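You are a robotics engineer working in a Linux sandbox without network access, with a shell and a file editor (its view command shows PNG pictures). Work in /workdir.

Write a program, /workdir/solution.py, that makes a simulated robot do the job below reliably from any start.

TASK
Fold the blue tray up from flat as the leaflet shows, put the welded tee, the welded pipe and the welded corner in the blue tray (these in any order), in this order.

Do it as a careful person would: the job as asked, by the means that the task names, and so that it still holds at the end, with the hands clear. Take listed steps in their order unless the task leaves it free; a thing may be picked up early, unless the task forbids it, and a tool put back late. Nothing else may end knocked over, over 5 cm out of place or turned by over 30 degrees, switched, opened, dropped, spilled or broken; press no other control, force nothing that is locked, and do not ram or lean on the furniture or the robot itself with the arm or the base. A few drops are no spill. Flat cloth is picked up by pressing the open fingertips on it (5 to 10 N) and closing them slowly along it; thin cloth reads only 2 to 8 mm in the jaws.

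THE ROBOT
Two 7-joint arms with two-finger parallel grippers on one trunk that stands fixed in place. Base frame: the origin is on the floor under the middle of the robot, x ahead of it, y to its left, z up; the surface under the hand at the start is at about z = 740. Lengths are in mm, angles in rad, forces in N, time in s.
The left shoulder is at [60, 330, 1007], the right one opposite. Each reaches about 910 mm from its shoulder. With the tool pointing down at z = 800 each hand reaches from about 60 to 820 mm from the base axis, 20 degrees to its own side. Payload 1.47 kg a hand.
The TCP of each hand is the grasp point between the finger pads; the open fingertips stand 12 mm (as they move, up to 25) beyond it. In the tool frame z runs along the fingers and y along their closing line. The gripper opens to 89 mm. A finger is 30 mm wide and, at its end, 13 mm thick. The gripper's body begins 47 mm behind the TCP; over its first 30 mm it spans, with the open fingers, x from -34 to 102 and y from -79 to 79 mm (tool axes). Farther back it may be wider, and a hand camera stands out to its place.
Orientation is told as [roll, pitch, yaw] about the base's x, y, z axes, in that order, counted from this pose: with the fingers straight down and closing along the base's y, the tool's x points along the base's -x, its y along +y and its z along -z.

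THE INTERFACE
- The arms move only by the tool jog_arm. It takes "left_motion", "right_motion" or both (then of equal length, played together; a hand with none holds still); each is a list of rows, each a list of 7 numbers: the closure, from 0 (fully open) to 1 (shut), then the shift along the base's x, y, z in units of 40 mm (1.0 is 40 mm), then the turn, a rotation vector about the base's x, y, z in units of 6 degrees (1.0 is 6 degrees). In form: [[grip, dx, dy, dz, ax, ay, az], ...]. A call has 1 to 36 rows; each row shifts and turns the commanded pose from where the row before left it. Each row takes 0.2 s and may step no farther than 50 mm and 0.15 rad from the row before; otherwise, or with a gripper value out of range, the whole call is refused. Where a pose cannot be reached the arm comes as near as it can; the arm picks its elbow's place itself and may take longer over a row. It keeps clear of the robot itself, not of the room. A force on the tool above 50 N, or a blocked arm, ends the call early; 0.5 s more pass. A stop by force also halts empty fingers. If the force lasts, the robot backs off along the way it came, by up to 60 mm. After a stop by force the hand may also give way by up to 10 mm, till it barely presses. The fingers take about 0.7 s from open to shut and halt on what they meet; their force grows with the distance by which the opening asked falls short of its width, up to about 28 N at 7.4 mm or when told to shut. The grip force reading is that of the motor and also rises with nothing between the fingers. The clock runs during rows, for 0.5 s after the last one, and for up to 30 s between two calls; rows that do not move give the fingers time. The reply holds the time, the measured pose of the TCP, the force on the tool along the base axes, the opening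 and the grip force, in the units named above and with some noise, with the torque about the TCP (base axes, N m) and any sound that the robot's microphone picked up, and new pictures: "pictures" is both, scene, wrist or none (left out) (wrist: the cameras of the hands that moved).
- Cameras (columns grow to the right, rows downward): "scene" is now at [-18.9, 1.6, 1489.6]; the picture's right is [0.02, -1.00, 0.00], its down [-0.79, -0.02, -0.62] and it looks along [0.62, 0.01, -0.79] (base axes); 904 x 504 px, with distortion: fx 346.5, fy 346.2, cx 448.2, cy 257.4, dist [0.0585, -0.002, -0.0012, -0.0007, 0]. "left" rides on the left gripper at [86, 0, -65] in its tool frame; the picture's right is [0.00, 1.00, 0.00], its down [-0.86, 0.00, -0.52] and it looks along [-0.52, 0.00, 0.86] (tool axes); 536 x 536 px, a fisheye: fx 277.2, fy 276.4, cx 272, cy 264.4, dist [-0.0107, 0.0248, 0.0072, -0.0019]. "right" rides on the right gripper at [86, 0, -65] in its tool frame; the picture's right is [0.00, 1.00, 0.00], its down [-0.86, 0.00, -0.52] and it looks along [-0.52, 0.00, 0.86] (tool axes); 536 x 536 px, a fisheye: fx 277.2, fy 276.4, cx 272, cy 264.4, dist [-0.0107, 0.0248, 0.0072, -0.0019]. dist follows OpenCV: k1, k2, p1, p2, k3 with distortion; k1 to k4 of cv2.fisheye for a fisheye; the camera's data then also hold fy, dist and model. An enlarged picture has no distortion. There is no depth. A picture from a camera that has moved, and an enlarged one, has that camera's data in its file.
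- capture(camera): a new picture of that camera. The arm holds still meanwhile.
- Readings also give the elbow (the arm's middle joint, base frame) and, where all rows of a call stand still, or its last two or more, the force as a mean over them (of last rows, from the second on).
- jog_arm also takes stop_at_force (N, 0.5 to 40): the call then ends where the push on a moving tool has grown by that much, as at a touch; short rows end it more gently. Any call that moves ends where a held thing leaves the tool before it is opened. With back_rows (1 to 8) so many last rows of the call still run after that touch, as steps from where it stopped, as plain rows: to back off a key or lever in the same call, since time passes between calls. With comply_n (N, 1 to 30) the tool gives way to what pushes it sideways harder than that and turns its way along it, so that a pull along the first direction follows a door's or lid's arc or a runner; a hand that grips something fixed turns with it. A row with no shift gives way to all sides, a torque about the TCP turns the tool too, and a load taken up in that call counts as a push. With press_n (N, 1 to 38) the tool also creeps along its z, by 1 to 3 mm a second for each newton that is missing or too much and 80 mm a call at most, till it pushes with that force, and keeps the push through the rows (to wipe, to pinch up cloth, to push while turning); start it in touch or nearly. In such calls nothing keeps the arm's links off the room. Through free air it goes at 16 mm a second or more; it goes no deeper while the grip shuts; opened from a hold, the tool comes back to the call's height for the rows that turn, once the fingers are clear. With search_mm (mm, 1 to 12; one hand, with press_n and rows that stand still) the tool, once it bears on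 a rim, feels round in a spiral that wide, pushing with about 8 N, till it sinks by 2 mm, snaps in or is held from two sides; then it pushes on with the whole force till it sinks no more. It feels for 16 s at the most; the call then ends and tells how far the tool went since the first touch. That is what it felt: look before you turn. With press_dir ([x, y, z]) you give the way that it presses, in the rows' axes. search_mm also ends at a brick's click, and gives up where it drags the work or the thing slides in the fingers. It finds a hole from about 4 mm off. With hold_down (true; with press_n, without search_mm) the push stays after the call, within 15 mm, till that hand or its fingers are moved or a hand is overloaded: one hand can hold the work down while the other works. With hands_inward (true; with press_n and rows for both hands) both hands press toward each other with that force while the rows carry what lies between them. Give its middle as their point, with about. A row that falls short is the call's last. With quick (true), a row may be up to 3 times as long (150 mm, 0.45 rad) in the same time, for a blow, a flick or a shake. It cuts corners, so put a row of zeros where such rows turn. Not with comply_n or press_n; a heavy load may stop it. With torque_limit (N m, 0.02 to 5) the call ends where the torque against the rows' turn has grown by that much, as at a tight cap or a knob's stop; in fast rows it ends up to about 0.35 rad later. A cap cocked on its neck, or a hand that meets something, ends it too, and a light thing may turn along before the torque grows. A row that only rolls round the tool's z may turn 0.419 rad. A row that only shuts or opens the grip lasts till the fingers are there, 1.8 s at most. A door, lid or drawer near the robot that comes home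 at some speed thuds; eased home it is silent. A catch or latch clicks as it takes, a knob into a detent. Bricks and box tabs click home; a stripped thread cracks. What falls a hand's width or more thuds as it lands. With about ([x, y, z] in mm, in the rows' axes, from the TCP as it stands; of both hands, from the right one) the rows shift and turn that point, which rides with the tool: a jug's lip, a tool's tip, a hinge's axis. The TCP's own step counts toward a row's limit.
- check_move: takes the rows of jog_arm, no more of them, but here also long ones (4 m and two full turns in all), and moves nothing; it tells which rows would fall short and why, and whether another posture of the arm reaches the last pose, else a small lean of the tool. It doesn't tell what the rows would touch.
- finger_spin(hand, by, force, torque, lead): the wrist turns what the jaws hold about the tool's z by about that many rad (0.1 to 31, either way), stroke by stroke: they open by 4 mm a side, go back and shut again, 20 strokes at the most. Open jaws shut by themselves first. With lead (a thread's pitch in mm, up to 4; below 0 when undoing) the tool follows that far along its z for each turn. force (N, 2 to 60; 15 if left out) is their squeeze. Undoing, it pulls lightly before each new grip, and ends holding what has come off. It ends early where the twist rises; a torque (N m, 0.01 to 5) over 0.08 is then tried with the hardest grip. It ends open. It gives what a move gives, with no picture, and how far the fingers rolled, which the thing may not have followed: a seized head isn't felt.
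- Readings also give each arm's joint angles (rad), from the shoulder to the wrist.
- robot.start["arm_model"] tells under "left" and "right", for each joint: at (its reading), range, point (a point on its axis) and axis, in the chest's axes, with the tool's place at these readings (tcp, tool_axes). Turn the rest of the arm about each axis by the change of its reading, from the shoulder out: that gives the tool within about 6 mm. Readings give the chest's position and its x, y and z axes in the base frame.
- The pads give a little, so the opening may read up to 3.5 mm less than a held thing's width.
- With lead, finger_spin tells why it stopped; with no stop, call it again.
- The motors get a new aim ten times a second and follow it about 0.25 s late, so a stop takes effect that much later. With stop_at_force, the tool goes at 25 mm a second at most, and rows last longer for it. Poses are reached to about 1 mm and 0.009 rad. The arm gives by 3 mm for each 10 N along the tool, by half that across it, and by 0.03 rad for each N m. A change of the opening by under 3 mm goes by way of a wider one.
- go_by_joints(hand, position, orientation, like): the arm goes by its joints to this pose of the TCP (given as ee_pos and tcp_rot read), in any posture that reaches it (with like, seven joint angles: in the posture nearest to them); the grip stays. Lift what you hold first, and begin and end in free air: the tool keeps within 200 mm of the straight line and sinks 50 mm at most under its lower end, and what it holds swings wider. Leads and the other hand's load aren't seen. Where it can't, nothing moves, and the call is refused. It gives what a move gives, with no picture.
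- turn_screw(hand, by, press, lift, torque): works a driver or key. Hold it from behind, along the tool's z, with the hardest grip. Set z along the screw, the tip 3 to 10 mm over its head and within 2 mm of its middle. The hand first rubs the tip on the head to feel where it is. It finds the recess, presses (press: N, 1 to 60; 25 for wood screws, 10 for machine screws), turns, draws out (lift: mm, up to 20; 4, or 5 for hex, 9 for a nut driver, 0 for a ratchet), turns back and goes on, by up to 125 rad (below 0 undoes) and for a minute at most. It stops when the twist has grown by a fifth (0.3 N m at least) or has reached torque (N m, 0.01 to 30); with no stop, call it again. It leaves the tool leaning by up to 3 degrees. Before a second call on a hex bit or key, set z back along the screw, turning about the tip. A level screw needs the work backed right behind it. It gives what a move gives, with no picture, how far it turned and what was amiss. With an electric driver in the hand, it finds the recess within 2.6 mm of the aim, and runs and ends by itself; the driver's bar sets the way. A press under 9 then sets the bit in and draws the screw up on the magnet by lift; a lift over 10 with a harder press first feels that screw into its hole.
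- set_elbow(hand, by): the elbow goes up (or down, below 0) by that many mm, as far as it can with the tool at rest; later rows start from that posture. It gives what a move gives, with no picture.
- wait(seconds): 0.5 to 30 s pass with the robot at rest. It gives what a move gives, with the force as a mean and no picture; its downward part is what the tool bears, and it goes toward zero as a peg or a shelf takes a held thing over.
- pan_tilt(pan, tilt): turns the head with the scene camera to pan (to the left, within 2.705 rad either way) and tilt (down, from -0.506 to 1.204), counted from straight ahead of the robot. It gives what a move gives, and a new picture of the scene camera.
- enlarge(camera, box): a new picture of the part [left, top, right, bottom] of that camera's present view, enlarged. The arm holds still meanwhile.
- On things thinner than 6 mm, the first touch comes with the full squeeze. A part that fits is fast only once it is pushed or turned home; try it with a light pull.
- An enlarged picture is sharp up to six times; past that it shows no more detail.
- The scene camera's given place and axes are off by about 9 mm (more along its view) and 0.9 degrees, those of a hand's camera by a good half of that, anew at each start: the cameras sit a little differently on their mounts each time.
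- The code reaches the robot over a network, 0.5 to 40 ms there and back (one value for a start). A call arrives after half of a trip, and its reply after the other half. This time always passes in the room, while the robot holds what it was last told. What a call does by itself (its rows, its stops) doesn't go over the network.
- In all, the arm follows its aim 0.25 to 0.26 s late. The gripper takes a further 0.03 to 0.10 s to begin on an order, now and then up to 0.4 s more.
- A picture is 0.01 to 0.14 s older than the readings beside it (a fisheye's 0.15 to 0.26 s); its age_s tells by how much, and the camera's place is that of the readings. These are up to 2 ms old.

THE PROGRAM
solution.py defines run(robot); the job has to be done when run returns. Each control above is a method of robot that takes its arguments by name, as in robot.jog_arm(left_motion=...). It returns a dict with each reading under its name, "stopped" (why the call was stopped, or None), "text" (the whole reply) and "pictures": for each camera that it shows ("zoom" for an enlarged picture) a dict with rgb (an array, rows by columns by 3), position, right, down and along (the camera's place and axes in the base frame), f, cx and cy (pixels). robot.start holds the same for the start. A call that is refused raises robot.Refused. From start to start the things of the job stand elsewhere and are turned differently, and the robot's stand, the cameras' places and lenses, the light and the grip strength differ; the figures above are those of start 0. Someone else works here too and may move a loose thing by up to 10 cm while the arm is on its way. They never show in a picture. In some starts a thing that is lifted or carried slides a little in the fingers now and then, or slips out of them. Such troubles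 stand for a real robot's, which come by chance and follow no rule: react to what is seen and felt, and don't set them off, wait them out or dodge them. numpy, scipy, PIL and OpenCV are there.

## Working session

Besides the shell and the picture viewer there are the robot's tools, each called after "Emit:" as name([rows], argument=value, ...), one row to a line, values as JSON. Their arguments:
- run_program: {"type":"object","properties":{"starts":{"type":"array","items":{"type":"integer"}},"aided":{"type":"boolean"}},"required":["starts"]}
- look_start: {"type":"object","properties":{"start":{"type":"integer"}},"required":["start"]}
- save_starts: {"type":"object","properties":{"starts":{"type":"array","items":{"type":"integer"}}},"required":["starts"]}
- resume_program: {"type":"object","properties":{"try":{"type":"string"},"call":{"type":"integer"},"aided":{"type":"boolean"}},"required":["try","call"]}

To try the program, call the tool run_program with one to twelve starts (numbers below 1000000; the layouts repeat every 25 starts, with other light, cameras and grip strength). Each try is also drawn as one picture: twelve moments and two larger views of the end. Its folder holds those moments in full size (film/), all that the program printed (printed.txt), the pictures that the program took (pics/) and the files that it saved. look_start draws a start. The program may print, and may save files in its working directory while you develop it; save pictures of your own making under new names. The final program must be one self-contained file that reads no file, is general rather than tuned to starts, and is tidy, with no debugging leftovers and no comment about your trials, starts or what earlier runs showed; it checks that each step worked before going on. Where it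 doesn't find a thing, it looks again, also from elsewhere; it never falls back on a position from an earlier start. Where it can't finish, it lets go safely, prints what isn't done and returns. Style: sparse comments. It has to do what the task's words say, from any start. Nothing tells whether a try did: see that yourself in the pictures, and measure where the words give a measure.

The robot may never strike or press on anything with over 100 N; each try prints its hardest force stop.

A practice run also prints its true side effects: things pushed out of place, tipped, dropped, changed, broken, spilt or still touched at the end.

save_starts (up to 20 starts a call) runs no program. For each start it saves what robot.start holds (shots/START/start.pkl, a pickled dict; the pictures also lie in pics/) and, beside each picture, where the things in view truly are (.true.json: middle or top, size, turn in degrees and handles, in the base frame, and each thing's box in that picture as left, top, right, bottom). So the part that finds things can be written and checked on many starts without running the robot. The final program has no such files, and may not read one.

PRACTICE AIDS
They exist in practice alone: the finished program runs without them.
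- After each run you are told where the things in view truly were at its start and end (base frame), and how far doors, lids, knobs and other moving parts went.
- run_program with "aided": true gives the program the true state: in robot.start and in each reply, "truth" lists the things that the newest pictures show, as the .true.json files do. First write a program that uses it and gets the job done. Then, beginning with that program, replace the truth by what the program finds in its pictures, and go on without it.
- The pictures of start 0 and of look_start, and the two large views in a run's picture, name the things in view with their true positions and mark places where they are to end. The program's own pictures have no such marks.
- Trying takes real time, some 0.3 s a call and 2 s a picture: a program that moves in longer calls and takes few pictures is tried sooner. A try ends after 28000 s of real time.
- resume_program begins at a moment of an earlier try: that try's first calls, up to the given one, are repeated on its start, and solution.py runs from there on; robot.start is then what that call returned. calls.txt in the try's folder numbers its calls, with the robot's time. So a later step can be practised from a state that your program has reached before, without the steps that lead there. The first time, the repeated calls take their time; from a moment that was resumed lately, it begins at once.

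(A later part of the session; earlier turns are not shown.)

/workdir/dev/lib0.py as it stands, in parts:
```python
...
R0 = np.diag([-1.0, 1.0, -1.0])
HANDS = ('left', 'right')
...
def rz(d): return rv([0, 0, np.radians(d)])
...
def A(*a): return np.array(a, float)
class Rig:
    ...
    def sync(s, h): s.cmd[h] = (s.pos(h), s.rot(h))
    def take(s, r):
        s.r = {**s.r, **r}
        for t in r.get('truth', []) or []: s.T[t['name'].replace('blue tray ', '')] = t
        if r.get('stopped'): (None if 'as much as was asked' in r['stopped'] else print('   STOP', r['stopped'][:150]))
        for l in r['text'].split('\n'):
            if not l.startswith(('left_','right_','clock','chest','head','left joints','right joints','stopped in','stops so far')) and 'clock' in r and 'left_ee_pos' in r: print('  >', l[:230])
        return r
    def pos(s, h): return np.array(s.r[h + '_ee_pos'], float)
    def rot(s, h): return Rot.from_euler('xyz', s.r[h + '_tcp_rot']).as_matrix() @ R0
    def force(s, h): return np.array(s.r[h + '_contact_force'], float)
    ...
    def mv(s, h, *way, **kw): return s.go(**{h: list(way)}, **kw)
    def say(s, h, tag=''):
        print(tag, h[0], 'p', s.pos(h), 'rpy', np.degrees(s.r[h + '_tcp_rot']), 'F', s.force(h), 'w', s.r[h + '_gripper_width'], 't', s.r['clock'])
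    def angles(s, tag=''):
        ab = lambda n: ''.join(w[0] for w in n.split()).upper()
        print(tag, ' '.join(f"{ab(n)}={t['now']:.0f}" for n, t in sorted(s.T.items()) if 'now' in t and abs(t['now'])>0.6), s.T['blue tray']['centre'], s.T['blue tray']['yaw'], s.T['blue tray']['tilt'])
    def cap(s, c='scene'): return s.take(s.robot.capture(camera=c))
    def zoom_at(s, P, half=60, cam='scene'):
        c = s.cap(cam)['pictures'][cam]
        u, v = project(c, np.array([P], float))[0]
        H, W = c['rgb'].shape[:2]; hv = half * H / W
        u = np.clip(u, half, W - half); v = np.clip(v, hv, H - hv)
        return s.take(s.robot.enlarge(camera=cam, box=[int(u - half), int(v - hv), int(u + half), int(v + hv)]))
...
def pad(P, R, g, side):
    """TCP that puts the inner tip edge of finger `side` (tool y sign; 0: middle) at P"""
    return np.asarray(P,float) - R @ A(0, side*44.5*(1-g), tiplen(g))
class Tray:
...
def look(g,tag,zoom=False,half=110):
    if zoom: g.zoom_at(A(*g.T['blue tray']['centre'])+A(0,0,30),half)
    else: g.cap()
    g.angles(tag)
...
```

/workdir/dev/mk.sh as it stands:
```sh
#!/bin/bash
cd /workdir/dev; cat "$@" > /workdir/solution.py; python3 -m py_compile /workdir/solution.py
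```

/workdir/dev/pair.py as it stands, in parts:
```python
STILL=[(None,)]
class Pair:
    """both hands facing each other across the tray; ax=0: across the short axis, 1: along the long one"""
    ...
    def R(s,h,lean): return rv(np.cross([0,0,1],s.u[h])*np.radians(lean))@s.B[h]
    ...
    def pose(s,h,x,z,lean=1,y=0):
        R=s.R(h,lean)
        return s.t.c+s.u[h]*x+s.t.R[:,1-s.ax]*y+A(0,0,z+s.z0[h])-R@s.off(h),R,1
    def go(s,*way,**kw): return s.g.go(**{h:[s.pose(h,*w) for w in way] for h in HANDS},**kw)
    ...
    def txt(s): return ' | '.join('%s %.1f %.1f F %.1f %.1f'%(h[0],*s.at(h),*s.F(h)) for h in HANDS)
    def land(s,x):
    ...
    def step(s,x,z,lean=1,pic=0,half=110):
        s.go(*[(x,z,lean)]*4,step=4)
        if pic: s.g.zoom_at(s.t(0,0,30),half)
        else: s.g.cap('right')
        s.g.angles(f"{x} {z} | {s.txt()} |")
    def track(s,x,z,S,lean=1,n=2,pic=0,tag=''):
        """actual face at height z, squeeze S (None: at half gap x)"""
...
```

View /workdir/pics/m.png

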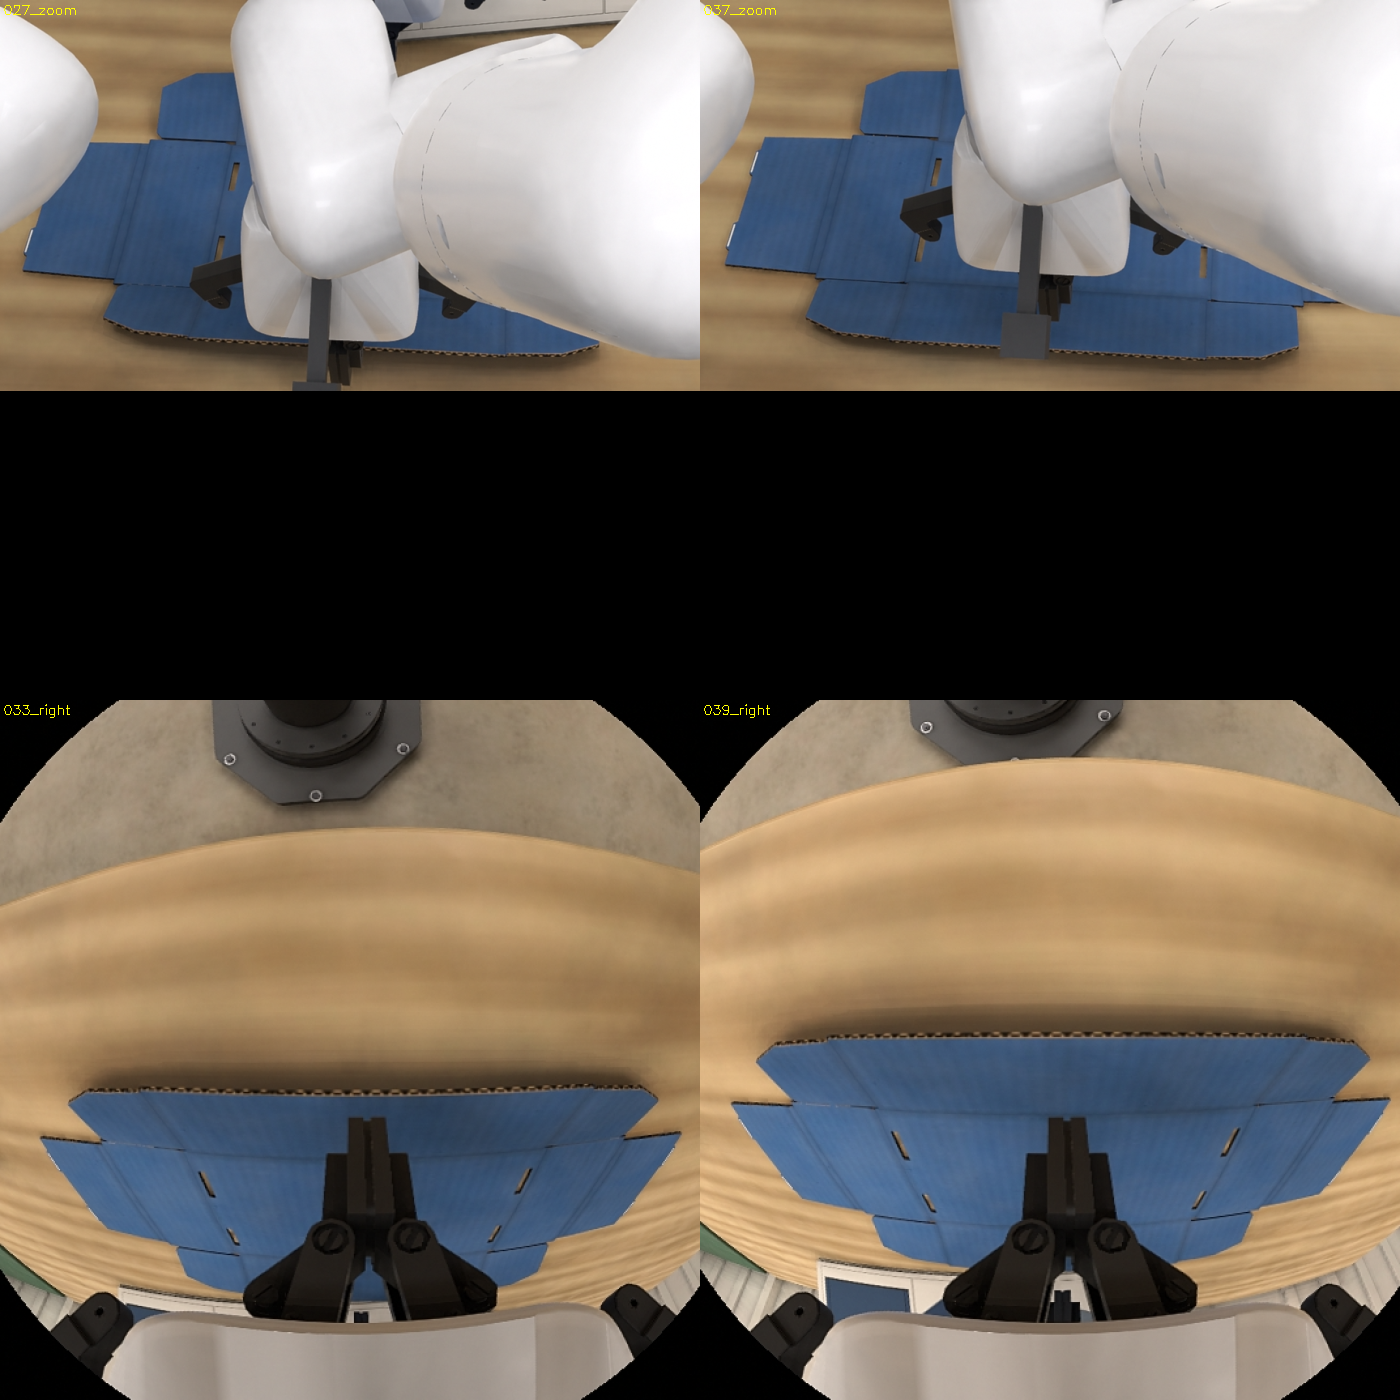

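```bash
cd /workdir; cat >> dev/pair.py <<'EOF'
sn=lambda a: np.sin(np.radians(a)); cs=lambda a: np.cos(np.radians(a))
def drag(g,h,to,yaw=0,n=10):
    t=Tray(g); R=t.R@R0
    g.mv(h,(pad(t(0,0,80),R,0,0),R,0),(pad(t(0,0,8),R,0,0),))
    g.mv(h,(pad(t(0,0,1),R,0,0),),*STILL*3,step=4); g.say(h,'pressed')
    for i in range(3):
        p=g.cmd[h][0]
        r=g.mv(h,*STILL*3,(A(*to,p[2]),rz(yaw)@R0),*STILL*2,step=10,turn=.05,press_n=n,press_dir=[0,0,-1]); g.say(h,'dragged')
        if not r['stopped']: break
    g.sync(h); g.mv(h,(g.cmd[h][0]+A(0,0,90),)); look(g,'drag')
EOF
cat > dev/e11.py <<'EOF'
def run(robot):
    g = Rig(robot); g.cap('left')
    drag(g,'left',(490,40)); t=Tray(g)
    p=Pair(g,t,0)
    g.go(left=[p.pose('left',140,60)]); g.go(right=[p.pose('right',140,60)]); p.land(140)
    p.step(132,-.7)
    p.track(129.5,-.7,12); p.track(129.5,7,13)
    for th,S in ((7,24),(14,24),(22,23),(30,17)):
        p.track(66.5+63*cs(th),63*sn(th)-th/15,S,tag=th)
    p.go((127,25),(131,16),(136,12),(136,3),step=4); look(g,'rel')
    for th,S in ((14,8),(22,20),(31,17),(42,12),(55,8)):
        p.track(66.5+63*cs(th),63*sn(th)-11,S,tag=th)
    p.track(66.5+63*cs(66),47,None,5,tag=66)
    def arc(th,rho=52): return 66.5+rho*cs(th)+1.5*sn(th),1.5+rho*sn(th)-1.5*cs(th)
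    for th in (80,90,100): p.track(*arc(th),None,15,tag=th)
    p.step(105,40,10,pic=1)
    for th in (80,90,100,112): p.track(*arc(th),None,20,tag=th)
    p.step(100,40,10,pic=1)
    for th in (80,90,100,112,125): p.track(*arc(th),None,25,tag=th,pic=th>120)
    p.step(95,40,10,pic=1)
    for i in range(2): g.take(robot.wait(seconds=20)); look(g,'20s')
EOF
dev/mk.sh lib0.py clear.py pair.py e11.py
```

```text
(no output)
```

Emit:
run_program(starts=[7], aided=true)

```text
start 7: the program ran to its end; ended at 112 s after 76 calls; force stops 0; side effects: none; picture: runs/022_start7/film.png
truly, at the start (base frame, mm): blue tray middle [565.0, 71.0, 741.0], turned -92.0 degrees; welded tee middle [566.0, 444.0, 758.0], turned -146.0 degrees; blue tray inside top [569.0, 71.0, 743.0], turned -92.0 degrees; welded pipe middle [515.0, -297.0, 760.0], turned 98.0 degrees; welded corner middle [431.0, -246.0, 758.0], turned -140.0 degrees; blue tray right front ear middle [463.0, -60.0, 741.0], turned to 0.0 degrees (shut 90.0, open 0.0); blue tray right inner wall middle [556.0, -138.0, 741.0], turned to 0.0 degrees (shut 90.0, open 0.0); blue tray right wall top middle [558.0, -103.0, 741.0], turned to 0.0 degrees (shut 90.0, open 0.0); blue tray left front ear middle [474.0, 210.0, 741.0], turned to 0.0 degrees (shut 90.0, open 0.0); blue tray right outer wall middle [559.0, -69.0, 741.0], turned to 0.0 degrees (shut 90.0, open 0.0); blue tray front wall middle [467.0, 75.0, 741.0], turned to 0.0 degrees (shut 90.0, open 0.0); blue tray left outer wall middle [570.0, 211.0, 741.0], turned to 0.0 degrees (shut 90.0, open 0.0); blue tray left wall top middle [572.0, 246.0, 741.0], turned to 0.0 degrees (shut 90.0, open 0.0); blue tray left inner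 wall middle [573.0, 280.0, 741.0], turned to 0.0 degrees (shut 90.0, open 0.0); blue tray right back ear middle [656.0, -67.0, 741.0], turned to 0.0 degrees (shut 90.0, open 0.0); blue tray left back ear middle [667.0, 202.0, 741.0], turned to 0.0 degrees (shut 90.0, open 0.0)
truly, at the end (base frame, mm): blue tray middle [464.0, 53.0, 741.0], turned -91.0 degrees; welded tee middle [566.0, 444.0, 758.0], turned -146.0 degrees; blue tray inside top [468.0, 53.0, 743.0], turned -91.0 degrees; welded pipe middle [515.0, -297.0, 760.0], turned 98.0 degrees; welded corner middle [431.0, -246.0, 758.0], turned -140.0 degrees; blue tray front wall middle [368.0, 55.0, 753.0], turned to 20.5 degrees (shut 90.0, open 0.0); blue tray back wall middle [538.0, 51.0, 772.0], turned to 75.5 degrees (shut 90.0, open 0.0); blue tray left front ear middle [372.0, 190.0, 752.0], turned to 0.1 degrees (shut 90.0, open 0.0); blue tray right front ear middle [366.0, -80.0, 752.0], turned to 0.2 degrees (shut 90.0, open 0.0); blue tray left back ear middle [542.0, 186.0, 771.0], turned to -1.1 degrees (shut 90.0, open 0.0); blue tray right back ear middle [535.0, -84.0, 771.0], turned to -1.1 degrees (shut 90.0, open 0.0); blue tray left outer wall middle [467.0, 193.0, 741.0], turned to -0.0 degrees (shut 90.0, open 0.0); blue tray right outer wall middle [461.0, -87.0, 742.0], turned to 0.0 degrees (shut 90.0, open 0.0); blue tray left wall top middle [468.0, 227.0, 742.0], turned to 0.0 degrees (shut 90.0, open 0.0); blue tray right wall top middle [460.0, -122.0, 742.0], turned to -0.0 degrees (shut 90.0, open 0.0); blue tray left inner wall middle [469.0, 262.0, 742.0], turned to 0.0 degrees (shut 90.0, open 0.0)
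truly, parts that move: blue tray right front ear turns from 90 (shut) to 0 (open) degrees: 0 at the start, 0 to 0.4 on the way, 0.2 at the end; blue tray right inner wall turns from 90 (shut) to 0 (open) degrees: 0 at the start, 0 to 0 on the way, -0 at the end; blue tray right wall top turns from 90 (shut) to 0 (open) degrees: 0 at the start, 0 to 0 on the way, -0 at the end; blue tray left front ear turns from 90 (shut) to 0 (open) degrees: 0 at the start, 0 to 0.3 on the way, 0.1 at the end; blue tray right outer wall turns from 90 (shut) to 0 (open) degrees: 0 at the start, 0 to 0.2 on the way, 0 at the end; blue tray front wall turns from 90 (shut) to 0 (open) degrees: 0 at the start, 0 to 46.1 on the way, 20.5 at the end; blue tray left outer wall turns from 90 (shut) to 0 (open) degrees: 0 at the start, 0 to 0.2 on the way, -0 at the end; blue tray left wall top turns from 90 (shut) to 0 (open) degrees: 0 at the start, -0.1 to 0 on the way, 0 at the end
0.3 | r 129.0 0.2 F 9.2 2.0 | BW=12 FW=6 [506.0, 55.0, 741.0] -91.0 0
22 125 13 20 | l 124.7 13.9 F 17.2 4.0 | r 125.2 15.5 F 22.9 4.1 | BW=23 FW=20 [507.0, 56.0, 741.0] -91.0 0
31 121 21 17 | l 121.9 21.9 F 16.3 4.5 | r 121.2 21.7 F 20.4 3.9 | BW=32 FW=26 [508.0, 57.0, 741.0] -91.0 0
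42 113 31 12 | l 115.3 31.8 F 12.1 4.9 | r 115.3 30.4 F 15.9 4.8 | BW=43 FW=36 [509.0, 57.0, 741.0] -91.0 0
55 103 41 8 | l 102.9 37.4 F 4.7 0.4 | r 102.7 38.4 F 5.6 0.1 | BW=64 FW=46 [514.0, 55.0, 741.0] -91.0 0
66 92 47 None | l 92.2 45.0 F 3.0 -0.1 | r 92.3 44.0 F 4.6 0.3 | BW=86 FW=42 [526.0, 55.0, 746.0] -91.0 2
80 77 52 None | l 77.5 52.6 F 3.9 0.0 | r 75.9 53.2 F 4.7 0.0 | BW=119 FW=42 [538.0, 54.0, 748.0] -90.0 6
90 68 54 None | l 67.4 54.1 F 0.7 2.1 | r 67.0 53.6 F 1.9 -0.3 | BW=134 FW=36 [550.0, 53.0, 750.0] -91.0 7
100 59 53 None | l 58.8 53.2 F 1.7 3.2 | r 60.0 51.8 F 4.8 -0.2 | BW=137 FW=42 LBE=-2 RBE=-2 [554.0, 53.0, 748.0] -91.0 5
105 40 | l 100.2 32.9 F 0.5 0.1 | r 105.4 39.6 F -0.8 0.9 | BW=78 FW=20 LBE=-1 RBE=-1 [530.0, 52.0, 742.0] -91.0 0
80 77 52 None | l 77.3 51.5 F -0.3 0.6 | r 75.7 53.8 F -0.2 -0.6 | BW=77 FW=20 LBE=-1 RBE=-1 [503.0, 53.0, 742.0] -91.0 0
90 68 54 None | l 68.3 53.1 F -0.6 -0.2 | r 68.2 53.7 F 0.2 0.0 | BW=76 FW=20 LBE=-1 RBE=-1 [494.0, 53.0, 741.0] -91.0 0
100 59 53 None | l 58.6 52.5 F -0.2 -0.9 | r 59.3 52.4 F 0.3 -0.5 | BW=76 FW=20 LBE=-1 RBE=-1 [484.0, 52.0, 742.0] -91.0 0
112 48 50 None | l 47.6 50.6 F -0.1 -0.3 | r 47.8 50.5 F -0.6 0.0 | BW=76 FW=20 LBE=-1 RBE=-1 [473.0, 52.0, 741.0] -91.0 0
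100 40 | l 95.3 32.3 F -0.6 0.9 | r 99.8 39.3 F -0.1 -0.9 | BW=76 FW=20 LBE=-1 RBE=-1 [473.0, 52.0, 741.0] -91.0 0
80 77 52 None | l 76.4 51.9 F 0.5 0.9 | r 76.5 52.6 F 0.1 -0.4 | BW=76 FW=20 LBE=-1 RBE=-1 [473.0, 52.0, 741.0] -91.0 0
90 68 54 None | l 67.8 53.4 F -0.2 -0.5 | r 67.9 53.5 F -0.2 -0.5 | BW=76 FW=20 LBE=-1 RBE=-1 [473.0, 52.0, 741.0] -91.0 0
100 59 53 None | l 59.8 52.5 F 0.1 0.1 | r 59.5 52.7 F 0.3 -0.2 | BW=76 FW=20 LBE=-1 RBE=-1 [473.0, 52.0, 741.0] -91.0 0
112 48 50 None | l 47.5 49.9 F -0.4 -0.1 | r 48.4 50.7 F -0.3 0.2 | BW=76 FW=20 LBE=-1 RBE=-1 [472.0, 52.0, 741.0] -91.0 0
125 38 45 None | l 37.6 45.7 F -0.2 -0.8 | r 37.9 44.5 F -0.8 -1.0 | BW=76 FW=20 LBE=-1 RBE=-1 [464.0, 53.0, 741.0] -91.0 0
95 40 | l 90.7 32.6 F 0.2 -1.4 | r 96.5 39.0 F 0.2 0.7 | BW=76 FW=20 LBE=-1 RBE=-1 [464.0, 53.0, 741.0] -91.0 0
20s BW=76 FW=20 LBE=-1 RBE=-1 [464.0, 53.0, 741.0] -91.0 0
20s BW=76 FW=20 LBE=-1 RBE=-1 [464.0, 53.0, 741.0] -91.0 0
```

```bash
cd /workdir; head -22 runs/022_start7/printed.txt | cut -c1-200
```

```text
pressed l p [564.7  70.  755.1] rpy [ 0.  -0.1 -1.7] F [-1.2  0.3  4.5] w 89.1 t 4.2
dragged l p [494.6  40.  754. ] rpy [ 0.  -0.6  0.2] F [ 3.1  1.4 11. ] w 90.0 t 7.5
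drag  [506.0, 52.0, 741.0] -91.0 0
land l 135.9 0.5 F -5.2 12.1 | r 140.4 0.2 F 2.5 5.5
132 -0.7 | l 131.2 -0.2 F 4.3 6.4 | r 132.1 0.3 F 0.0 -0.1 |  [506.0, 52.0, 741.0] -91.0 0
 130 -1 12 | l 127.8 -0.6 F 15.0 6.8 | r 130.7 2.1 F 12.3 -0.5 |  [505.0, 53.0, 742.0] -91.0 0
 130 7 13 | l 126.9 -0.8 F 16.0 -1.0 | r 131.6 8.9 F 15.1 0.6 |  [504.0, 55.0, 745.0] -91.0 1
7 129 7 24 | l 127.4 5.2 F 24.0 0.3 | r 129.4 11.0 F 24.4 0.8 | BW=6 FW=8 [505.0, 56.0, 741.0] -91.0 0
14 128 14 24 | l 127.2 14.9 F 24.8 1.6 | r 127.3 14.3 F 24.2 0.7 | BW=14 FW=12 [506.0, 56.0, 741.0] -90.0 0
22 125 22 23 | l 125.1 24.5 F 22.1 3.8 | r 123.5 23.7 F 23.9 4.7 | BW=23 FW=20 [507.0, 56.0, 741.0] -91.0 0
30 121 29 17 | l 121.9 31.1 F 17.3 4.8 | r 121.4 29.0 F 18.6 3.4 | BW=30 FW=26 [507.0, 56.0, 741.0] -91.0 0
rel BW=10 FW=7 [500.0, 54.0, 741.0] -91.0 0
14 128 4 8 | l 127.5 2.0 F 8.4 0.3 | r 129.0 0.2 F 9.2 2.0 | BW=12 FW=6 [506.0, 55.0, 741.0] -91.0 0
22 125 13 20 | l 124.7 13.9 F 17.2 4.0 | r 125.2 15.5 F 22.9 4.1 | BW=23 FW=20 [507.0, 56.0, 741.0] -91.0 0
31 121 21 17 | l 121.9 21.9 F 16.3 4.5 | r 121.2 21.7 F 20.4 3.9 | BW=32 FW=26 [508.0, 57.0, 741.0] -91.0 0
42 113 31 12 | l 115.3 31.8 F 12.1 4.9 | r 115.3 30.4 F 15.9 4.8 | BW=43 FW=36 [509.0, 57.0, 741.0] -91.0 0
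55 103 41 8 | l 102.9 37.4 F 4.7 0.4 | r 102.7 38.4 F 5.6 0.1 | BW=64 FW=46 [514.0, 55.0, 741.0] -91.0 0
66 92 47 None | l 92.2 45.0 F 3.0 -0.1 | r 92.3 44.0 F 4.6 0.3 | BW=86 FW=42 [526.0, 55.0, 746.0] -91.0 2
80 77 52 None | l 77.5 52.6 F 3.9 0.0 | r 75.9 53.2 F 4.7 0.0 | BW=119 FW=42 [538.0, 54.0, 748.0] -90.0 6
90 68 54 None | l 67.4 54.1 F 0.7 2.1 | r 67.0 53.6 F 1.9 -0.3 | BW=134 FW=36 [550.0, 53.0, 750.0] -91.0 7
100 59 53 None | l 58.8 53.2 F 1.7 3.2 | r 60.0 51.8 F 4.8 -0.2 | BW=137 FW=42 LBE=-2 RBE=-2 [554.0, 53.0, 748.0] -91.0 5
105 40 | l 100.2 32.9 F 0.5 0.1 | r 105.4 39.6 F -0.8 0.9 | BW=78 FW=20 LBE=-1 RBE=-1 [530.0, 52.0, 742.0] -91.0 0
```

```bash
cd /workdir; cat >> dev/pair.py <<'EOF'
OTHER={'left':'right','right':'left'}
def lift_pair(p):
    g=p.g
    g.go(left=[p.pose('left',142,60)]); g.go(right=[p.pose('right',142,60)]); p.land(142)
    p.step(132,-.7)
    p.track(129.5,-.7,12); p.track(129.5,7,13)
    for th,S in ((7,24),(14,24),(22,23),(31,17)):
        p.track(66.5+63*cs(th),63*sn(th)-th/15,S,tag=th)
    p.go((118,26),(138,24),(140,2),step=6); look(g,'rel')
def over(p,w,top,fence):
    g=p.g; h=OTHER[w]; ux=p.u[w][0]
    g.mv(h,p.pose(h,*fence),step=10)
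    def edge(th,S,drop): return p.pose(w,66.5+63*cs(th)+1.5*sn(th)-1.3*S,63*sn(th)-drop-.38*ux*S,1)
    def tip(th,rho,S,lean): return p.pose(w,68+rho*cs(th)-1.3*S,1.5+rho*sn(th)-.38*ux*S,lean)
    def log(tag): g.cap('right'); g.angles(f"{tag} | {p.txt()} |")
    g.mv(w,edge(11,0,10),step=6)
    for seg in (((14,10,11),(22,14,12)),((32,12,13),(44,9,14)),((56,7,15),(68,5,16)),((80,4,16),(90,4,16))):
        g.mv(w,*[edge(*a) for a in seg],*STILL*2,step=4); log(seg[-1][0])
    for th in range(105,top+1,15):
        g.mv(w,tip(th-7.5,47,4,(th-97)*.3),tip(th,47,4*sn(th),(th-90)*.3),*STILL*2,step=4,turn=.06); log(th)
    return tip
EOF
cat > dev/e12.py <<'EOF'
def run(robot):
    g = Rig(robot); g.cap('left')
    drag(g,'left',(480,30)); t=Tray(g)
    p=Pair(g,t,0)
    lift_pair(p)
    t.c[:2]=Tray(g).c[:2]
    tip=over(p,'left',165,(128,2,1))
    g.zoom_at(t(0,0,30),110)
    g.mv('left',*[tip(th,50,0,10) for th in (135,120,105,90)],p.pose('left',105,45,10),*STILL*2,step=6); look(g,'rest',1)
    g.take(robot.wait(seconds=30)); look(g,'30s')
    t.c[:2]=Tray(g).c[:2]
    g.mv('left',p.pose('left',100,5,20),p.pose('left',74,1,20))
    tip=over(p,'right',135,(69,1,20))
    g.take(robot.wait(seconds=30)); look(g,'held 30s',1)
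    g.mv('right',*[tip(th,50,0,10) for th in (120,105,90)],p.pose('right',105,45,10),*STILL*2,step=6); look(g,'rest',1)
    g.take(robot.wait(seconds=30)); look(g,'30s')
EOF
dev/mk.sh lib0.py clear.py pair.py e12.py
```

```text
(no output)
```

Emit:
run_program(starts=[7], aided=true)

```text
start 7: the program ran to its end; ended at 172 s after 78 calls; force stops 0; side effects: tray back is still touched; picture: runs/023_start7/film.png
truly, at the start (base frame, mm): blue tray middle [565.0, 71.0, 741.0], turned -92.0 degrees; welded tee middle [566.0, 444.0, 758.0], turned -146.0 degrees; blue tray inside top [569.0, 71.0, 743.0], turned -92.0 degrees; welded pipe middle [515.0, -297.0, 760.0], turned 98.0 degrees; welded corner middle [431.0, -246.0, 758.0], turned -140.0 degrees; blue tray right front ear middle [463.0, -60.0, 741.0], turned to 0.0 degrees (shut 90.0, open 0.0); blue tray right inner wall middle [556.0, -138.0, 741.0], turned to 0.0 degrees (shut 90.0, open 0.0); blue tray right wall top middle [558.0, -103.0, 741.0], turned to 0.0 degrees (shut 90.0, open 0.0); blue tray left front ear middle [474.0, 210.0, 741.0], turned to 0.0 degrees (shut 90.0, open 0.0); blue tray right outer wall middle [559.0, -69.0, 741.0], turned to 0.0 degrees (shut 90.0, open 0.0); blue tray front wall middle [467.0, 75.0, 741.0], turned to 0.0 degrees (shut 90.0, open 0.0); blue tray left outer wall middle [570.0, 211.0, 741.0], turned to 0.0 degrees (shut 90.0, open 0.0); blue tray left wall top middle [572.0, 246.0, 741.0], turned to 0.0 degrees (shut 90.0, open 0.0); blue tray left inner wall middle [573.0, 280.0, 741.0], turned to 0.0 degrees (shut 90.0, open 0.0); blue tray right back ear middle [656.0, -67.0, 741.0], turned to 0.0 degrees (shut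 90.0, open 0.0); blue tray left back ear middle [667.0, 202.0, 741.0], turned to 0.0 degrees (shut 90.0, open 0.0)
truly, at the end (base frame, mm): blue tray middle [405.0, 51.0, 742.0], turned -91.0 degrees; welded tee middle [566.0, 444.0, 758.0], turned -146.0 degrees; blue tray inside top [409.0, 51.0, 743.0], turned -91.0 degrees; welded pipe middle [515.0, -297.0, 760.0], turned 98.0 degrees; welded corner middle [431.0, -246.0, 758.0], turned -140.0 degrees; blue tray back wall middle [503.0, 49.0, 741.0], turned to -0.1 degrees (shut 90.0, open 0.0); blue tray front wall middle [307.0, 53.0, 741.0], turned to -1.3 degrees (shut 90.0, open 0.0); blue tray left back ear middle [505.0, 183.0, 742.0], turned to 1.2 degrees (shut 90.0, open 0.0); blue tray right back ear middle [499.0, -86.0, 742.0], turned to 1.2 degrees (shut 90.0, open 0.0); blue tray left front ear middle [312.0, 188.0, 741.0], turned to 0.2 degrees (shut 90.0, open 0.0); blue tray right front ear middle [305.0, -81.0, 741.0], turned to 0.3 degrees (shut 90.0, open 0.0); blue tray left outer wall middle [409.0, 191.0, 742.0], turned to -0.0 degrees (shut 90.0, open 0.0); blue tray right outer wall middle [402.0, -89.0, 742.0], turned to 0.0 degrees (shut 90.0, open 0.0); blue tray left wall top middle [409.0, 226.0, 742.0], turned to 0.0 degrees (shut 90.0, open 0.0); blue tray right wall top middle [401.0, -124.0, 742.0], turned to -0.0 degrees (shut 90.0, open 0.0); blue tray left inner wall middle [410.0, 260.0, 742.0], turned to -0.0 degrees (shut 90.0, open 0.0)
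truly, parts that move: blue tray right front ear turns from 90 (shut) to 0 (open) degrees: 0 at the start, 0 to 0.3 on the way, 0.3 at the end; blue tray right inner wall turns from 90 (shut) to 0 (open) degrees: 0 at the start, 0 to 0 on the way, -0 at the end; blue tray right wall top turns from 90 (shut) to 0 (open) degrees: 0 at the start, 0 to 0 on the way, -0 at the end; blue tray left front ear turns from 90 (shut) to 0 (open) degrees: 0 at the start, 0 to 0.2 on the way, 0.2 at the end; blue tray right outer wall turns from 90 (shut) to 0 (open) degrees: 0 at the start, -0.2 to 0.5 on the way, 0 at the end; blue tray front wall turns from 90 (shut) to 0 (open) degrees: 0 at the start, -1.4 to 3.6 on the way, -1.3 at the end; blue tray left outer wall turns from 90 (shut) to 0 (open) degrees: 0 at the start, -0.1 to 0.3 on the way, -0 at the end; blue tray left wall top turns from 90 (shut) to 0 (open) degrees: 0 at the start, 0 to 0 on the way, 0 at the end
.5 0.1 F 0.7 4.8
132 -0.7 | l 131.7 -0.1 F 4.6 6.8 | r 132.5 0.1 F -0.2 0.0 |  [500.0, 45.0, 741.0] -91.0 0
 130 -1 12 | l 127.8 -0.5 F 15.7 6.6 | r 130.8 2.4 F 12.4 -0.5 |  [498.0, 46.0, 742.0] -91.0 0
 130 7 13 | l 126.4 -0.3 F 13.6 0.0 | r 131.9 9.0 F 14.5 0.2 |  [497.0, 48.0, 745.0] -90.0 1
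7 129 7 24 | l 113.2 0.0 F 1.7 3.3 | r 112.2 16.0 F 0.5 0.1 |  [484.0, 49.0, 741.0] -91.0 0
14 128 14 24 | l 98.8 10.6 F 0.9 0.6 | r 99.6 14.5 F -0.2 1.0 |  [477.0, 49.0, 741.0] -91.0 0
22 125 22 23 | l 85.4 21.3 F -0.1 0.4 | r 84.1 22.5 F 0.4 -0.5 |  [477.0, 49.0, 741.0] -91.0 0
31 121 30 17 | l 72.6 32.2 F -0.0 0.6 | r 73.9 27.9 F -0.1 -0.1 |  [477.0, 49.0, 741.0] -91.0 0
rel  [477.0, 49.0, 742.0] -91.0 0
22 | l 104.9 0.1 F 4.0 0.0 | r 129.0 2.9 F 2.6 4.7 |  [453.0, 51.0, 742.0] -91.0 0
44 | l 98.0 19.7 F 3.6 0.0 | r 128.9 2.9 F 2.5 4.4 | BW=1 FW=4 [446.0, 52.0, 748.0] -91.0 5
68 | l 79.6 33.1 F 0.4 -0.6 | r 128.4 2.9 F 1.3 4.0 | BW=1 FW=-1 [436.0, 52.0, 742.0] -91.0 0
90 | l 56.8 38.1 F -0.6 -0.2 | r 128.3 2.9 F 2.1 3.3 | BW=1 FW=-1 [436.0, 52.0, 742.0] -91.0 0
105 | l 44.6 38.1 F 0.4 0.3 | r 128.3 2.9 F 0.8 4.2 | BW=1 FW=-1 [436.0, 52.0, 742.0] -91.0 0
120 | l 34.4 33.3 F -0.2 -0.1 | r 128.3 2.9 F 1.3 3.8 | BW=1 FW=-1 [436.0, 52.0, 742.0] -91.0 0
135 | l 25.6 26.7 F 0.7 0.6 | r 128.3 2.9 F 0.4 4.2 | BW=1 FW=-1 [436.0, 52.0, 742.0] -91.0 0
150 | l 18.6 16.8 F 0.6 0.1 | r 128.3 2.9 F 2.0 3.1 | BW=1 FW=-1 [436.0, 52.0, 742.0] -91.0 0
165 | l 15.7 13.5 F -6.7 18.7 | r 128.1 2.9 F 1.1 2.6 | FW=-1 [436.0, 52.0, 742.0] -91.0 0
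rest FW=-1 [436.0, 52.0, 742.0] -91.0 0
30s FW=-1 [436.0, 52.0, 742.0] -91.0 0
22 | l 76.1 10.2 F 8.6 22.6 | r 107.1 17.6 F 0.3 -0.2 | FW=-1 LBE=1 RBE=1 [408.0, 51.0, 742.0] -91.0 0
44 | l 76.0 10.2 F 9.3 23.6 | r 101.4 33.9 F -0.0 -0.5 | FW=-1 LBE=1 RBE=1 [408.0, 51.0, 742.0] -91.0 0
68 | l 75.9 10.2 F 8.0 23.8 | r 85.4 44.8 F 1.0 0.7 | FW=-1 LBE=1 RBE=1 [408.0, 51.0, 742.0] -91.0 0
90 | l 75.8 10.2 F 8.4 23.3 | r 62.6 49.2 F -0.3 -0.1 | FW=-1 LBE=1 RBE=1 [407.0, 51.0, 742.0] -91.0 0
105 | l 75.7 10.2 F 7.3 24.9 | r 50.7 48.7 F -0.1 -0.9 | FW=-1 LBE=1 RBE=1 [407.0, 51.0, 742.0] -91.0 0
120 | l 75.8 10.3 F 7.7 24.1 | r 39.6 44.0 F 0.1 -0.4 | FW=-1 LBE=1 RBE=1 [407.0, 51.0, 742.0] -91.0 0
135 | l 75.8 10.3 F 8.5 24.2 | r 31.1 35.0 F -0.7 -0.1 | FW=-1 LBE=1 RBE=1 [407.0, 51.0, 742.0] -91.0 0
held 30s FW=-1 LBE=1 RBE=1 [406.0, 51.0, 742.0] -91.0 0
rest FW=-1 LBE=1 RBE=1 [406.0, 51.0, 742.0] -91.0 0
30s FW=-1 LBE=1 RBE=1 [405.0, 51.0, 742.0] -91.0 0
```

```bash
cd /workdir; head -24 runs/023_start7/printed.txt | cut -c1-200
```

```text
pressed l p [564.7  70.5 755.1] rpy [ 0.  -0.1 -1.7] F [-1.6  0.5  4.4] w 89.1 t 4.2
dragged l p [484.5  29.4 754.5] rpy [ 0.2 -0.6  0.1] F [ 3.9  1.6 10.7] w 89.6 t 7.7
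drag  [500.0, 45.0, 741.0] -91.0 0
land l 137.7 0.3 F -6.0 11.8 | r 142.5 0.1 F 0.7 4.8
132 -0.7 | l 131.7 -0.1 F 4.6 6.8 | r 132.5 0.1 F -0.2 0.0 |  [500.0, 45.0, 741.0] -91.0 0
 130 -1 12 | l 127.8 -0.5 F 15.7 6.6 | r 130.8 2.4 F 12.4 -0.5 |  [498.0, 46.0, 742.0] -91.0 0
 130 7 13 | l 126.4 -0.3 F 13.6 0.0 | r 131.9 9.0 F 14.5 0.2 |  [497.0, 48.0, 745.0] -90.0 1
7 129 7 24 | l 113.2 0.0 F 1.7 3.3 | r 112.2 16.0 F 0.5 0.1 |  [484.0, 49.0, 741.0] -91.0 0
14 128 14 24 | l 98.8 10.6 F 0.9 0.6 | r 99.6 14.5 F -0.2 1.0 |  [477.0, 49.0, 741.0] -91.0 0
22 125 22 23 | l 85.4 21.3 F -0.1 0.4 | r 84.1 22.5 F 0.4 -0.5 |  [477.0, 49.0, 741.0] -91.0 0
31 121 30 17 | l 72.6 32.2 F -0.0 0.6 | r 73.9 27.9 F -0.1 -0.1 |  [477.0, 49.0, 741.0] -91.0 0
rel  [477.0, 49.0, 742.0] -91.0 0
22 | l 104.9 0.1 F 4.0 0.0 | r 129.0 2.9 F 2.6 4.7 |  [453.0, 51.0, 742.0] -91.0 0
44 | l 98.0 19.7 F 3.6 0.0 | r 128.9 2.9 F 2.5 4.4 | BW=1 FW=4 [446.0, 52.0, 748.0] -91.0 5
68 | l 79.6 33.1 F 0.4 -0.6 | r 128.4 2.9 F 1.3 4.0 | BW=1 FW=-1 [436.0, 52.0, 742.0] -91.0 0
90 | l 56.8 38.1 F -0.6 -0.2 | r 128.3 2.9 F 2.1 3.3 | BW=1 FW=-1 [436.0, 52.0, 742.0] -91.0 0
105 | l 44.6 38.1 F 0.4 0.3 | r 128.3 2.9 F 0.8 4.2 | BW=1 FW=-1 [436.0, 52.0, 742.0] -91.0 0
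120 | l 34.4 33.3 F -0.2 -0.1 | r 128.3 2.9 F 1.3 3.8 | BW=1 FW=-1 [436.0, 52.0, 742.0] -91.0 0
135 | l 25.6 26.7 F 0.7 0.6 | r 128.3 2.9 F 0.4 4.2 | BW=1 FW=-1 [436.0, 52.0, 742.0] -91.0 0
150 | l 18.6 16.8 F 0.6 0.1 | r 128.3 2.9 F 2.0 3.1 | BW=1 FW=-1 [436.0, 52.0, 742.0] -91.0 0
165 | l 15.7 13.5 F -6.7 18.7 | r 128.1 2.9 F 1.1 2.6 | FW=-1 [436.0, 52.0, 742.0] -91.0 0
rest FW=-1 [436.0, 52.0, 742.0] -91.0 0
30s FW=-1 [436.0, 52.0, 742.0] -91.0 0
22 | l 76.1 10.2 F 8.6 22.6 | r 107.1 17.6 F 0.3 -0.2 | FW=-1 LBE=1 RBE=1 [408.0, 51.0, 742.0] -91.0 0
```

```bash
cd /workdir; cat >> dev/pair.py <<'EOF'
LOG=[]
_go2=Rig.go
def _go3(s,**kw):
    r=_go2(s,**kw)
    if not r['stopped'] and 'press_n' not in kw:
        for h in HANDS:
            if kw.get(h): LOG.append(dict(h=h,cmd=s.cmd[h],pos=s.pos(h),rot=s.rot(h),F=s.force(h),T=np.array(s.r[h+'_torque']),q=np.array(s.r[h+'_joint angles']),t=s.r['clock']))
        pickle.dump((LOG,s.robot.start['arm_model'],s.r['chest position'],s.r['chest axes']),open('log.pkl','wb'))
    return r
Rig.go=_go3
def resync(g,*hs):
    g.go(**{h:STILL*2 for h in hs})
    for h in hs: g.sync(h)
EOF
sed -i "s/g.sync(h); g.mv(h,(g.cmd\[h\]\[0\]+A(0,0,90),)); look(g,'drag')/g.sync(h); g.mv(h,(g.cmd[h][0]+A(0,0,90),)); resync(g,h); look(g,'drag')/" dev/pair.py
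sed -i "s/g.go(left=\[p.pose('left',142,60)\]); g.go(right=\[p.pose('right',142,60)\]); p.land(142)/g.go(left=[p.pose('left',142,60)]); g.go(right=[p.pose('right',142,60)]); resync(g,*HANDS); p.land(142)/" dev/pair.py
sed -i "s/(480,30)/(500,30)/" dev/e12.py
dev/mk.sh lib0.py clear.py pair.py e12.py; python3 -c "
import pickle
s=pickle.load(open('shots/7/start.pkl','rb')); print(s.keys()); print(s['arm_model'])"
```

```text
dict_keys(['stopped', 'text', 'clock', 'left_ee_pos', 'left_tcp_rot', 'left_contact_force', 'left_torque', 'left_gripper_width', 'left_grasp_force', 'left_joint angles', 'left_elbow', 'right_ee_pos', 'right_tcp_rot', 'right_contact_force', 'right_torque', 'right_gripper_width', 'right_grasp_force', 'right_joint angles', 'right_elbow', 'chest position', 'chest axes', 'head pan, tilt', 'pictures', 'arm_model'])
{'left': {'at': [0.68644, -0.26372, -0.24016, 1.9998, -0.06301, 1.39853, -2.67629], 'range': [[-3.05433, 3.05433], [-2.02458, 2.05949], [-3.05433, 3.05433], [-0.05236, 3.15905], [-3.05433, 3.05433], [-1.65806, 3.10669], [-3.05433, 3.05433]], 'point': [[60.0, 330.0, 0.0], [60.0, 330.0, 0.0], [0.9, 378.4, 282.9], [46.9, 356.8, 296.2], [362.6, 204.0, 313.6], [362.6, 204.0, 313.6], [430.5, 169.9, 216.6]], 'axis': [[0.0, 0.0, -1.0], [0.6337, 0.7736, 0.0], [0.2016, -0.1651, -0.9654], [0.4379, 0.8969, -0.062], [-0.8806, 0.4418, 0.1715], [0.4484, 0.8938, 0.0], [0.0, -0.0001, 1.0]], 'slides': [False, False, False, False, False, False, False], 'tcp': [430.5, 169.9, 66.8], 'tool_axes': [[-1.0, -0.0004, 0.0], [-0.0004, 1.0, 0.0001], [0.0, 0.0001, -1.0]]}, 'right': {'at': [1.4872, -0.42883, -0.88855, 2.05792, -0.3365, 1.37427, -2.4281], 'range': [[-3.05433, 3.05433], [-2.02458, 2.05949], [-3.05433, 3.05433], [-0.05236, 3.15905], [-3.05433, 3.05433], [-1.65806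, 3.10669], [-3.05433, 3.05433]], 'point': [[60.0, -330.0, 0.0], [60.0, -330.0, 0.0], [49.8, -451.4, 266.5], [92.9, -424.8, 280.2], [374.5, -215.1, 285.6], [374.5, -215.1, 285.6], [432.2, -165.4, 188.7]], 'axis': [[0.0, 0.0, 1.0], [-0.9965, 0.0835, 0.0], [-0.0347, -0.4144, 0.9094], [-0.5693, 0.7561, 0.3228], [0.7421, 0.6416, -0.194], [-0.6542, 0.7563, -0.0012], [0.0017, -0.0001, -1.0]], 'slides': [False, False, False, False, False, False, False], 'tcp': [432.4, -165.4, 38.9], 'tool_axes': [[-1.0, 0.0003, -0.0017], [0.0003, 1.0, -0.0001], [0.0017, -0.0001, -1.0]]}}
```

Emit:
run_program(starts=[7], aided=true)

```text
start 7: the program ran to its end; ended at 169 s after 81 calls; force stops 0; side effects: tray back is still touched; picture: runs/024_start7/film.png
truly, at the start (base frame, mm): blue tray middle [565.0, 71.0, 741.0], turned -92.0 degrees; welded tee middle [566.0, 444.0, 758.0], turned -146.0 degrees; blue tray inside top [569.0, 71.0, 743.0], turned -92.0 degrees; welded pipe middle [515.0, -297.0, 760.0], turned 98.0 degrees; welded corner middle [431.0, -246.0, 758.0], turned -140.0 degrees; blue tray right front ear middle [463.0, -60.0, 741.0], turned to 0.0 degrees (shut 90.0, open 0.0); blue tray right inner wall middle [556.0, -138.0, 741.0], turned to 0.0 degrees (shut 90.0, open 0.0); blue tray right wall top middle [558.0, -103.0, 741.0], turned to 0.0 degrees (shut 90.0, open 0.0); blue tray left front ear middle [474.0, 210.0, 741.0], turned to 0.0 degrees (shut 90.0, open 0.0); blue tray right outer wall middle [559.0, -69.0, 741.0], turned to 0.0 degrees (shut 90.0, open 0.0); blue tray front wall middle [467.0, 75.0, 741.0], turned to 0.0 degrees (shut 90.0, open 0.0); blue tray left outer wall middle [570.0, 211.0, 741.0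], turned to 0.0 degrees (shut 90.0, open 0.0); blue tray left wall top middle [572.0, 246.0, 741.0], turned to 0.0 degrees (shut 90.0, open 0.0); blue tray left inner wall middle [573.0, 280.0, 741.0], turned to 0.0 degrees (shut 90.0, open 0.0); blue tray right back ear middle [656.0, -67.0, 741.0], turned to 0.0 degrees (shut 90.0, open 0.0); blue tray left back ear middle [667.0, 202.0, 741.0], turned to 0.0 degrees (shut 90.0, open 0.0)
truly, at the end (base frame, mm): blue tray middle [529.0, 47.0, 741.0], turned -91.0 degrees; welded tee middle [566.0, 444.0, 758.0], turned -146.0 degrees; blue tray inside top [533.0, 47.0, 743.0], turned -91.0 degrees; welded pipe middle [515.0, -297.0, 760.0], turned 98.0 degrees; welded corner middle [431.0, -246.0, 758.0], turned -140.0 degrees; blue tray back wall middle [599.0, 45.0, 773.0], turned to 82.3 degrees (shut 90.0, open 0.0); blue tray front wall middle [455.0, 48.0, 772.0], turned to 76.1 degrees (shut 90.0, open 0.0); blue tray right back ear middle [599.0, -89.0, 771.0], turned to -6.2 degrees (shut 90.0, open 0.0); blue tray left back ear middle [605.0, 180.0, 771.0], turned to -6.2 degrees (shut 90.0, open 0.0); blue tray left front ear middle [458.0, 183.0, 771.0], turned to 0.2 degrees (shut 90.0, open 0.0); blue tray right front ear middle [452.0, -86.0, 771.0], turned to 0.0 degrees (shut 90.0, open 0.0); blue tray right outer wall middle [526.0, -93.0, 742.0], turned to 0.0 degrees (shut 90.0, open 0.0); blue tray left outer wall middle [532.0, 187.0, 742.0], turned to 0.0 degrees (shut 90.0, open 0.0); blue tray right wall top middle [525.0, -128.0, 742.0], turned to -0.0 degrees (shut 90.0, open 0.0); blue tray left wall top middle [532.0, 222.0, 742.0], turned to 0.0 degrees (shut 90.0, open 0.0);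 blue tray right inner wall middle [524.0, -162.0, 742.0], turned to -0.0 degrees (shut 90.0, open 0.0)
truly, parts that move: blue tray right front ear turns from 90 (shut) to 0 (open) degrees: 0 at the start, 0 to 0 on the way, 0 at the end; blue tray right inner wall turns from 90 (shut) to 0 (open) degrees: 0 at the start, 0 to 0 on the way, -0 at the end; blue tray right wall top turns from 90 (shut) to 0 (open) degrees: 0 at the start, -0.1 to 0 on the way, -0 at the end; blue tray left front ear turns from 90 (shut) to 0 (open) degrees: 0 at the start, 0 to 0.4 on the way, 0.2 at the end; blue tray right outer wall turns from 90 (shut) to 0 (open) degrees: 0 at the start, 0 to 0.2 on the way, 0 at the end; blue tray front wall turns from 90 (shut) to 0 (open) degrees: 0 at the start, 0 to 128.5 on the way, 76.1 at the end; blue tray left outer wall turns from 90 (shut) to 0 (open) degrees: 0 at the start, 0 to 0.1 on the way, 0 at the end; blue tray left wall top turns from 90 (shut) to 0 (open) degrees: 0 at the start, 0 to 0 on the way, 0 at the end
BW=6 FW=8 [517.0, 50.0, 742.0] -91.0 0
14 128 14 24 | l 127.9 14.7 F 22.6 0.7 | r 126.7 14.2 F 23.9 1.6 | BW=14 FW=13 [519.0, 50.0, 741.0] -91.0 0
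22 125 22 23 | l 124.5 24.4 F 23.4 3.6 | r 124.0 24.2 F 23.4 4.3 | BW=23 FW=23 [518.0, 50.0, 741.0] -91.0 0
31 121 30 17 | l 121.3 31.4 F 18.3 5.9 | r 121.2 30.4 F 22.3 6.6 | BW=30 FW=29 [518.0, 50.0, 741.0] -91.0 0
rel BW=11 FW=11 [521.0, 46.0, 741.0] -91.0 0
22 | l 119.0 15.6 F 17.0 3.4 | r 133.5 -0.2 F 12.8 4.5 | BW=23 FW=10 [516.0, 48.0, 741.0] -91.0 0
44 | l 108.7 33.0 F 10.5 3.5 | r 133.2 -0.2 F 12.4 3.8 | BW=42 FW=10 [516.0, 48.0, 741.0] -91.0 0
68 | l 88.1 44.6 F 5.3 1.0 | r 129.2 0.0 F 5.5 1.9 | BW=70 FW=11 [520.0, 47.0, 741.0] -91.0 0
90 | l 66.6 47.6 F 4.1 1.1 | r 128.1 0.0 F 5.8 1.7 | BW=91 FW=11 [521.0, 47.0, 742.0] -91.0 1
105 | l 54.7 47.7 F 5.2 0.7 | r 128.1 0.0 F 4.8 1.4 | BW=105 FW=12 [521.0, 46.0, 743.0] -91.0 1
120 | l 43.3 43.1 F 3.8 1.4 | r 128.0 0.0 F 4.0 0.9 | BW=121 FW=12 [521.0, 47.0, 743.0] -91.0 1
135 | l 35.3 36.4 F 3.6 1.2 | r 127.9 0.0 F 4.5 1.0 | BW=133 FW=11 [521.0, 47.0, 741.0] -91.0 0
150 | l 30.8 32.5 F 3.3 9.3 | r 128.1 0.0 F 4.0 0.1 | BW=140 FW=11 LBE=-6 RBE=-6 [521.0, 47.0, 741.0] -91.0 0
165 | l 29.7 27.5 F 3.6 19.9 | r 128.2 0.0 F 5.1 0.8 | BW=146 FW=11 LBE=-18 RBE=-18 [521.0, 47.0, 741.0] -91.0 0
rest BW=82 FW=11 LBE=-6 RBE=-6 [524.0, 46.0, 741.0] -91.0 0
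30s BW=82 FW=11 LBE=-6 RBE=-6 [524.0, 46.0, 741.0] -91.0 0
  > left hand out of reach, approached as far as the arm can: row 2 (row 2: the arm is stretched; short by 9.0 mm and 0.035 rad)
22 | l 75.4 9.3 F 9.6 6.8 | r 112.9 13.6 F 11.5 1.4 | BW=114 FW=22 LBE=-6 RBE=-6 [536.0, 47.0, 741.0] -92.0 0
44 | l 75.5 9.2 F 9.7 6.9 | r 106.4 30.3 F 9.6 1.7 | BW=118 FW=34 LBE=-6 RBE=-6 [536.0, 47.0, 744.0] -92.0 2
68 | l 75.5 9.2 F 9.0 6.6 | r 86.2 43.1 F 6.7 2.1 | BW=117 FW=61 LBE=-6 RBE=-6 [536.0, 47.0, 741.0] -91.0 0
90 | l 74.1 9.6 F 7.5 8.0 | r 62.3 47.6 F 3.5 1.2 | BW=117 FW=85 LBE=-6 RBE=-6 [535.0, 47.0, 742.0] -91.0 0
105 | l 74.0 9.6 F 6.1 7.5 | r 50.8 47.4 F 3.2 0.2 | BW=117 FW=98 LBE=-6 RBE=-6 [535.0, 47.0, 742.0] -91.0 0
120 | l 74.0 9.6 F 6.5 7.7 | r 39.5 43.1 F 3.3 2.9 | BW=117 FW=113 LBE=-6 RBE=-6 [535.0, 47.0, 741.0] -91.0 0
135 | l 74.0 9.5 F 7.2 7.1 | r 30.0 37.0 F 2.2 3.5 | BW=117 FW=128 LBE=-6 RBE=-6 [535.0, 47.0, 741.0] -91.0 0
held 30s BW=114 FW=128 LBE=-6 RBE=-6 [534.0, 46.0, 741.0] -91.0 0
rest BW=82 FW=76 LBE=-6 RBE=-6 [529.0, 47.0, 741.0] -91.0 0
30s BW=82 FW=76 LBE=-6 RBE=-6 [529.0, 47.0, 741.0] -91.0 0
```

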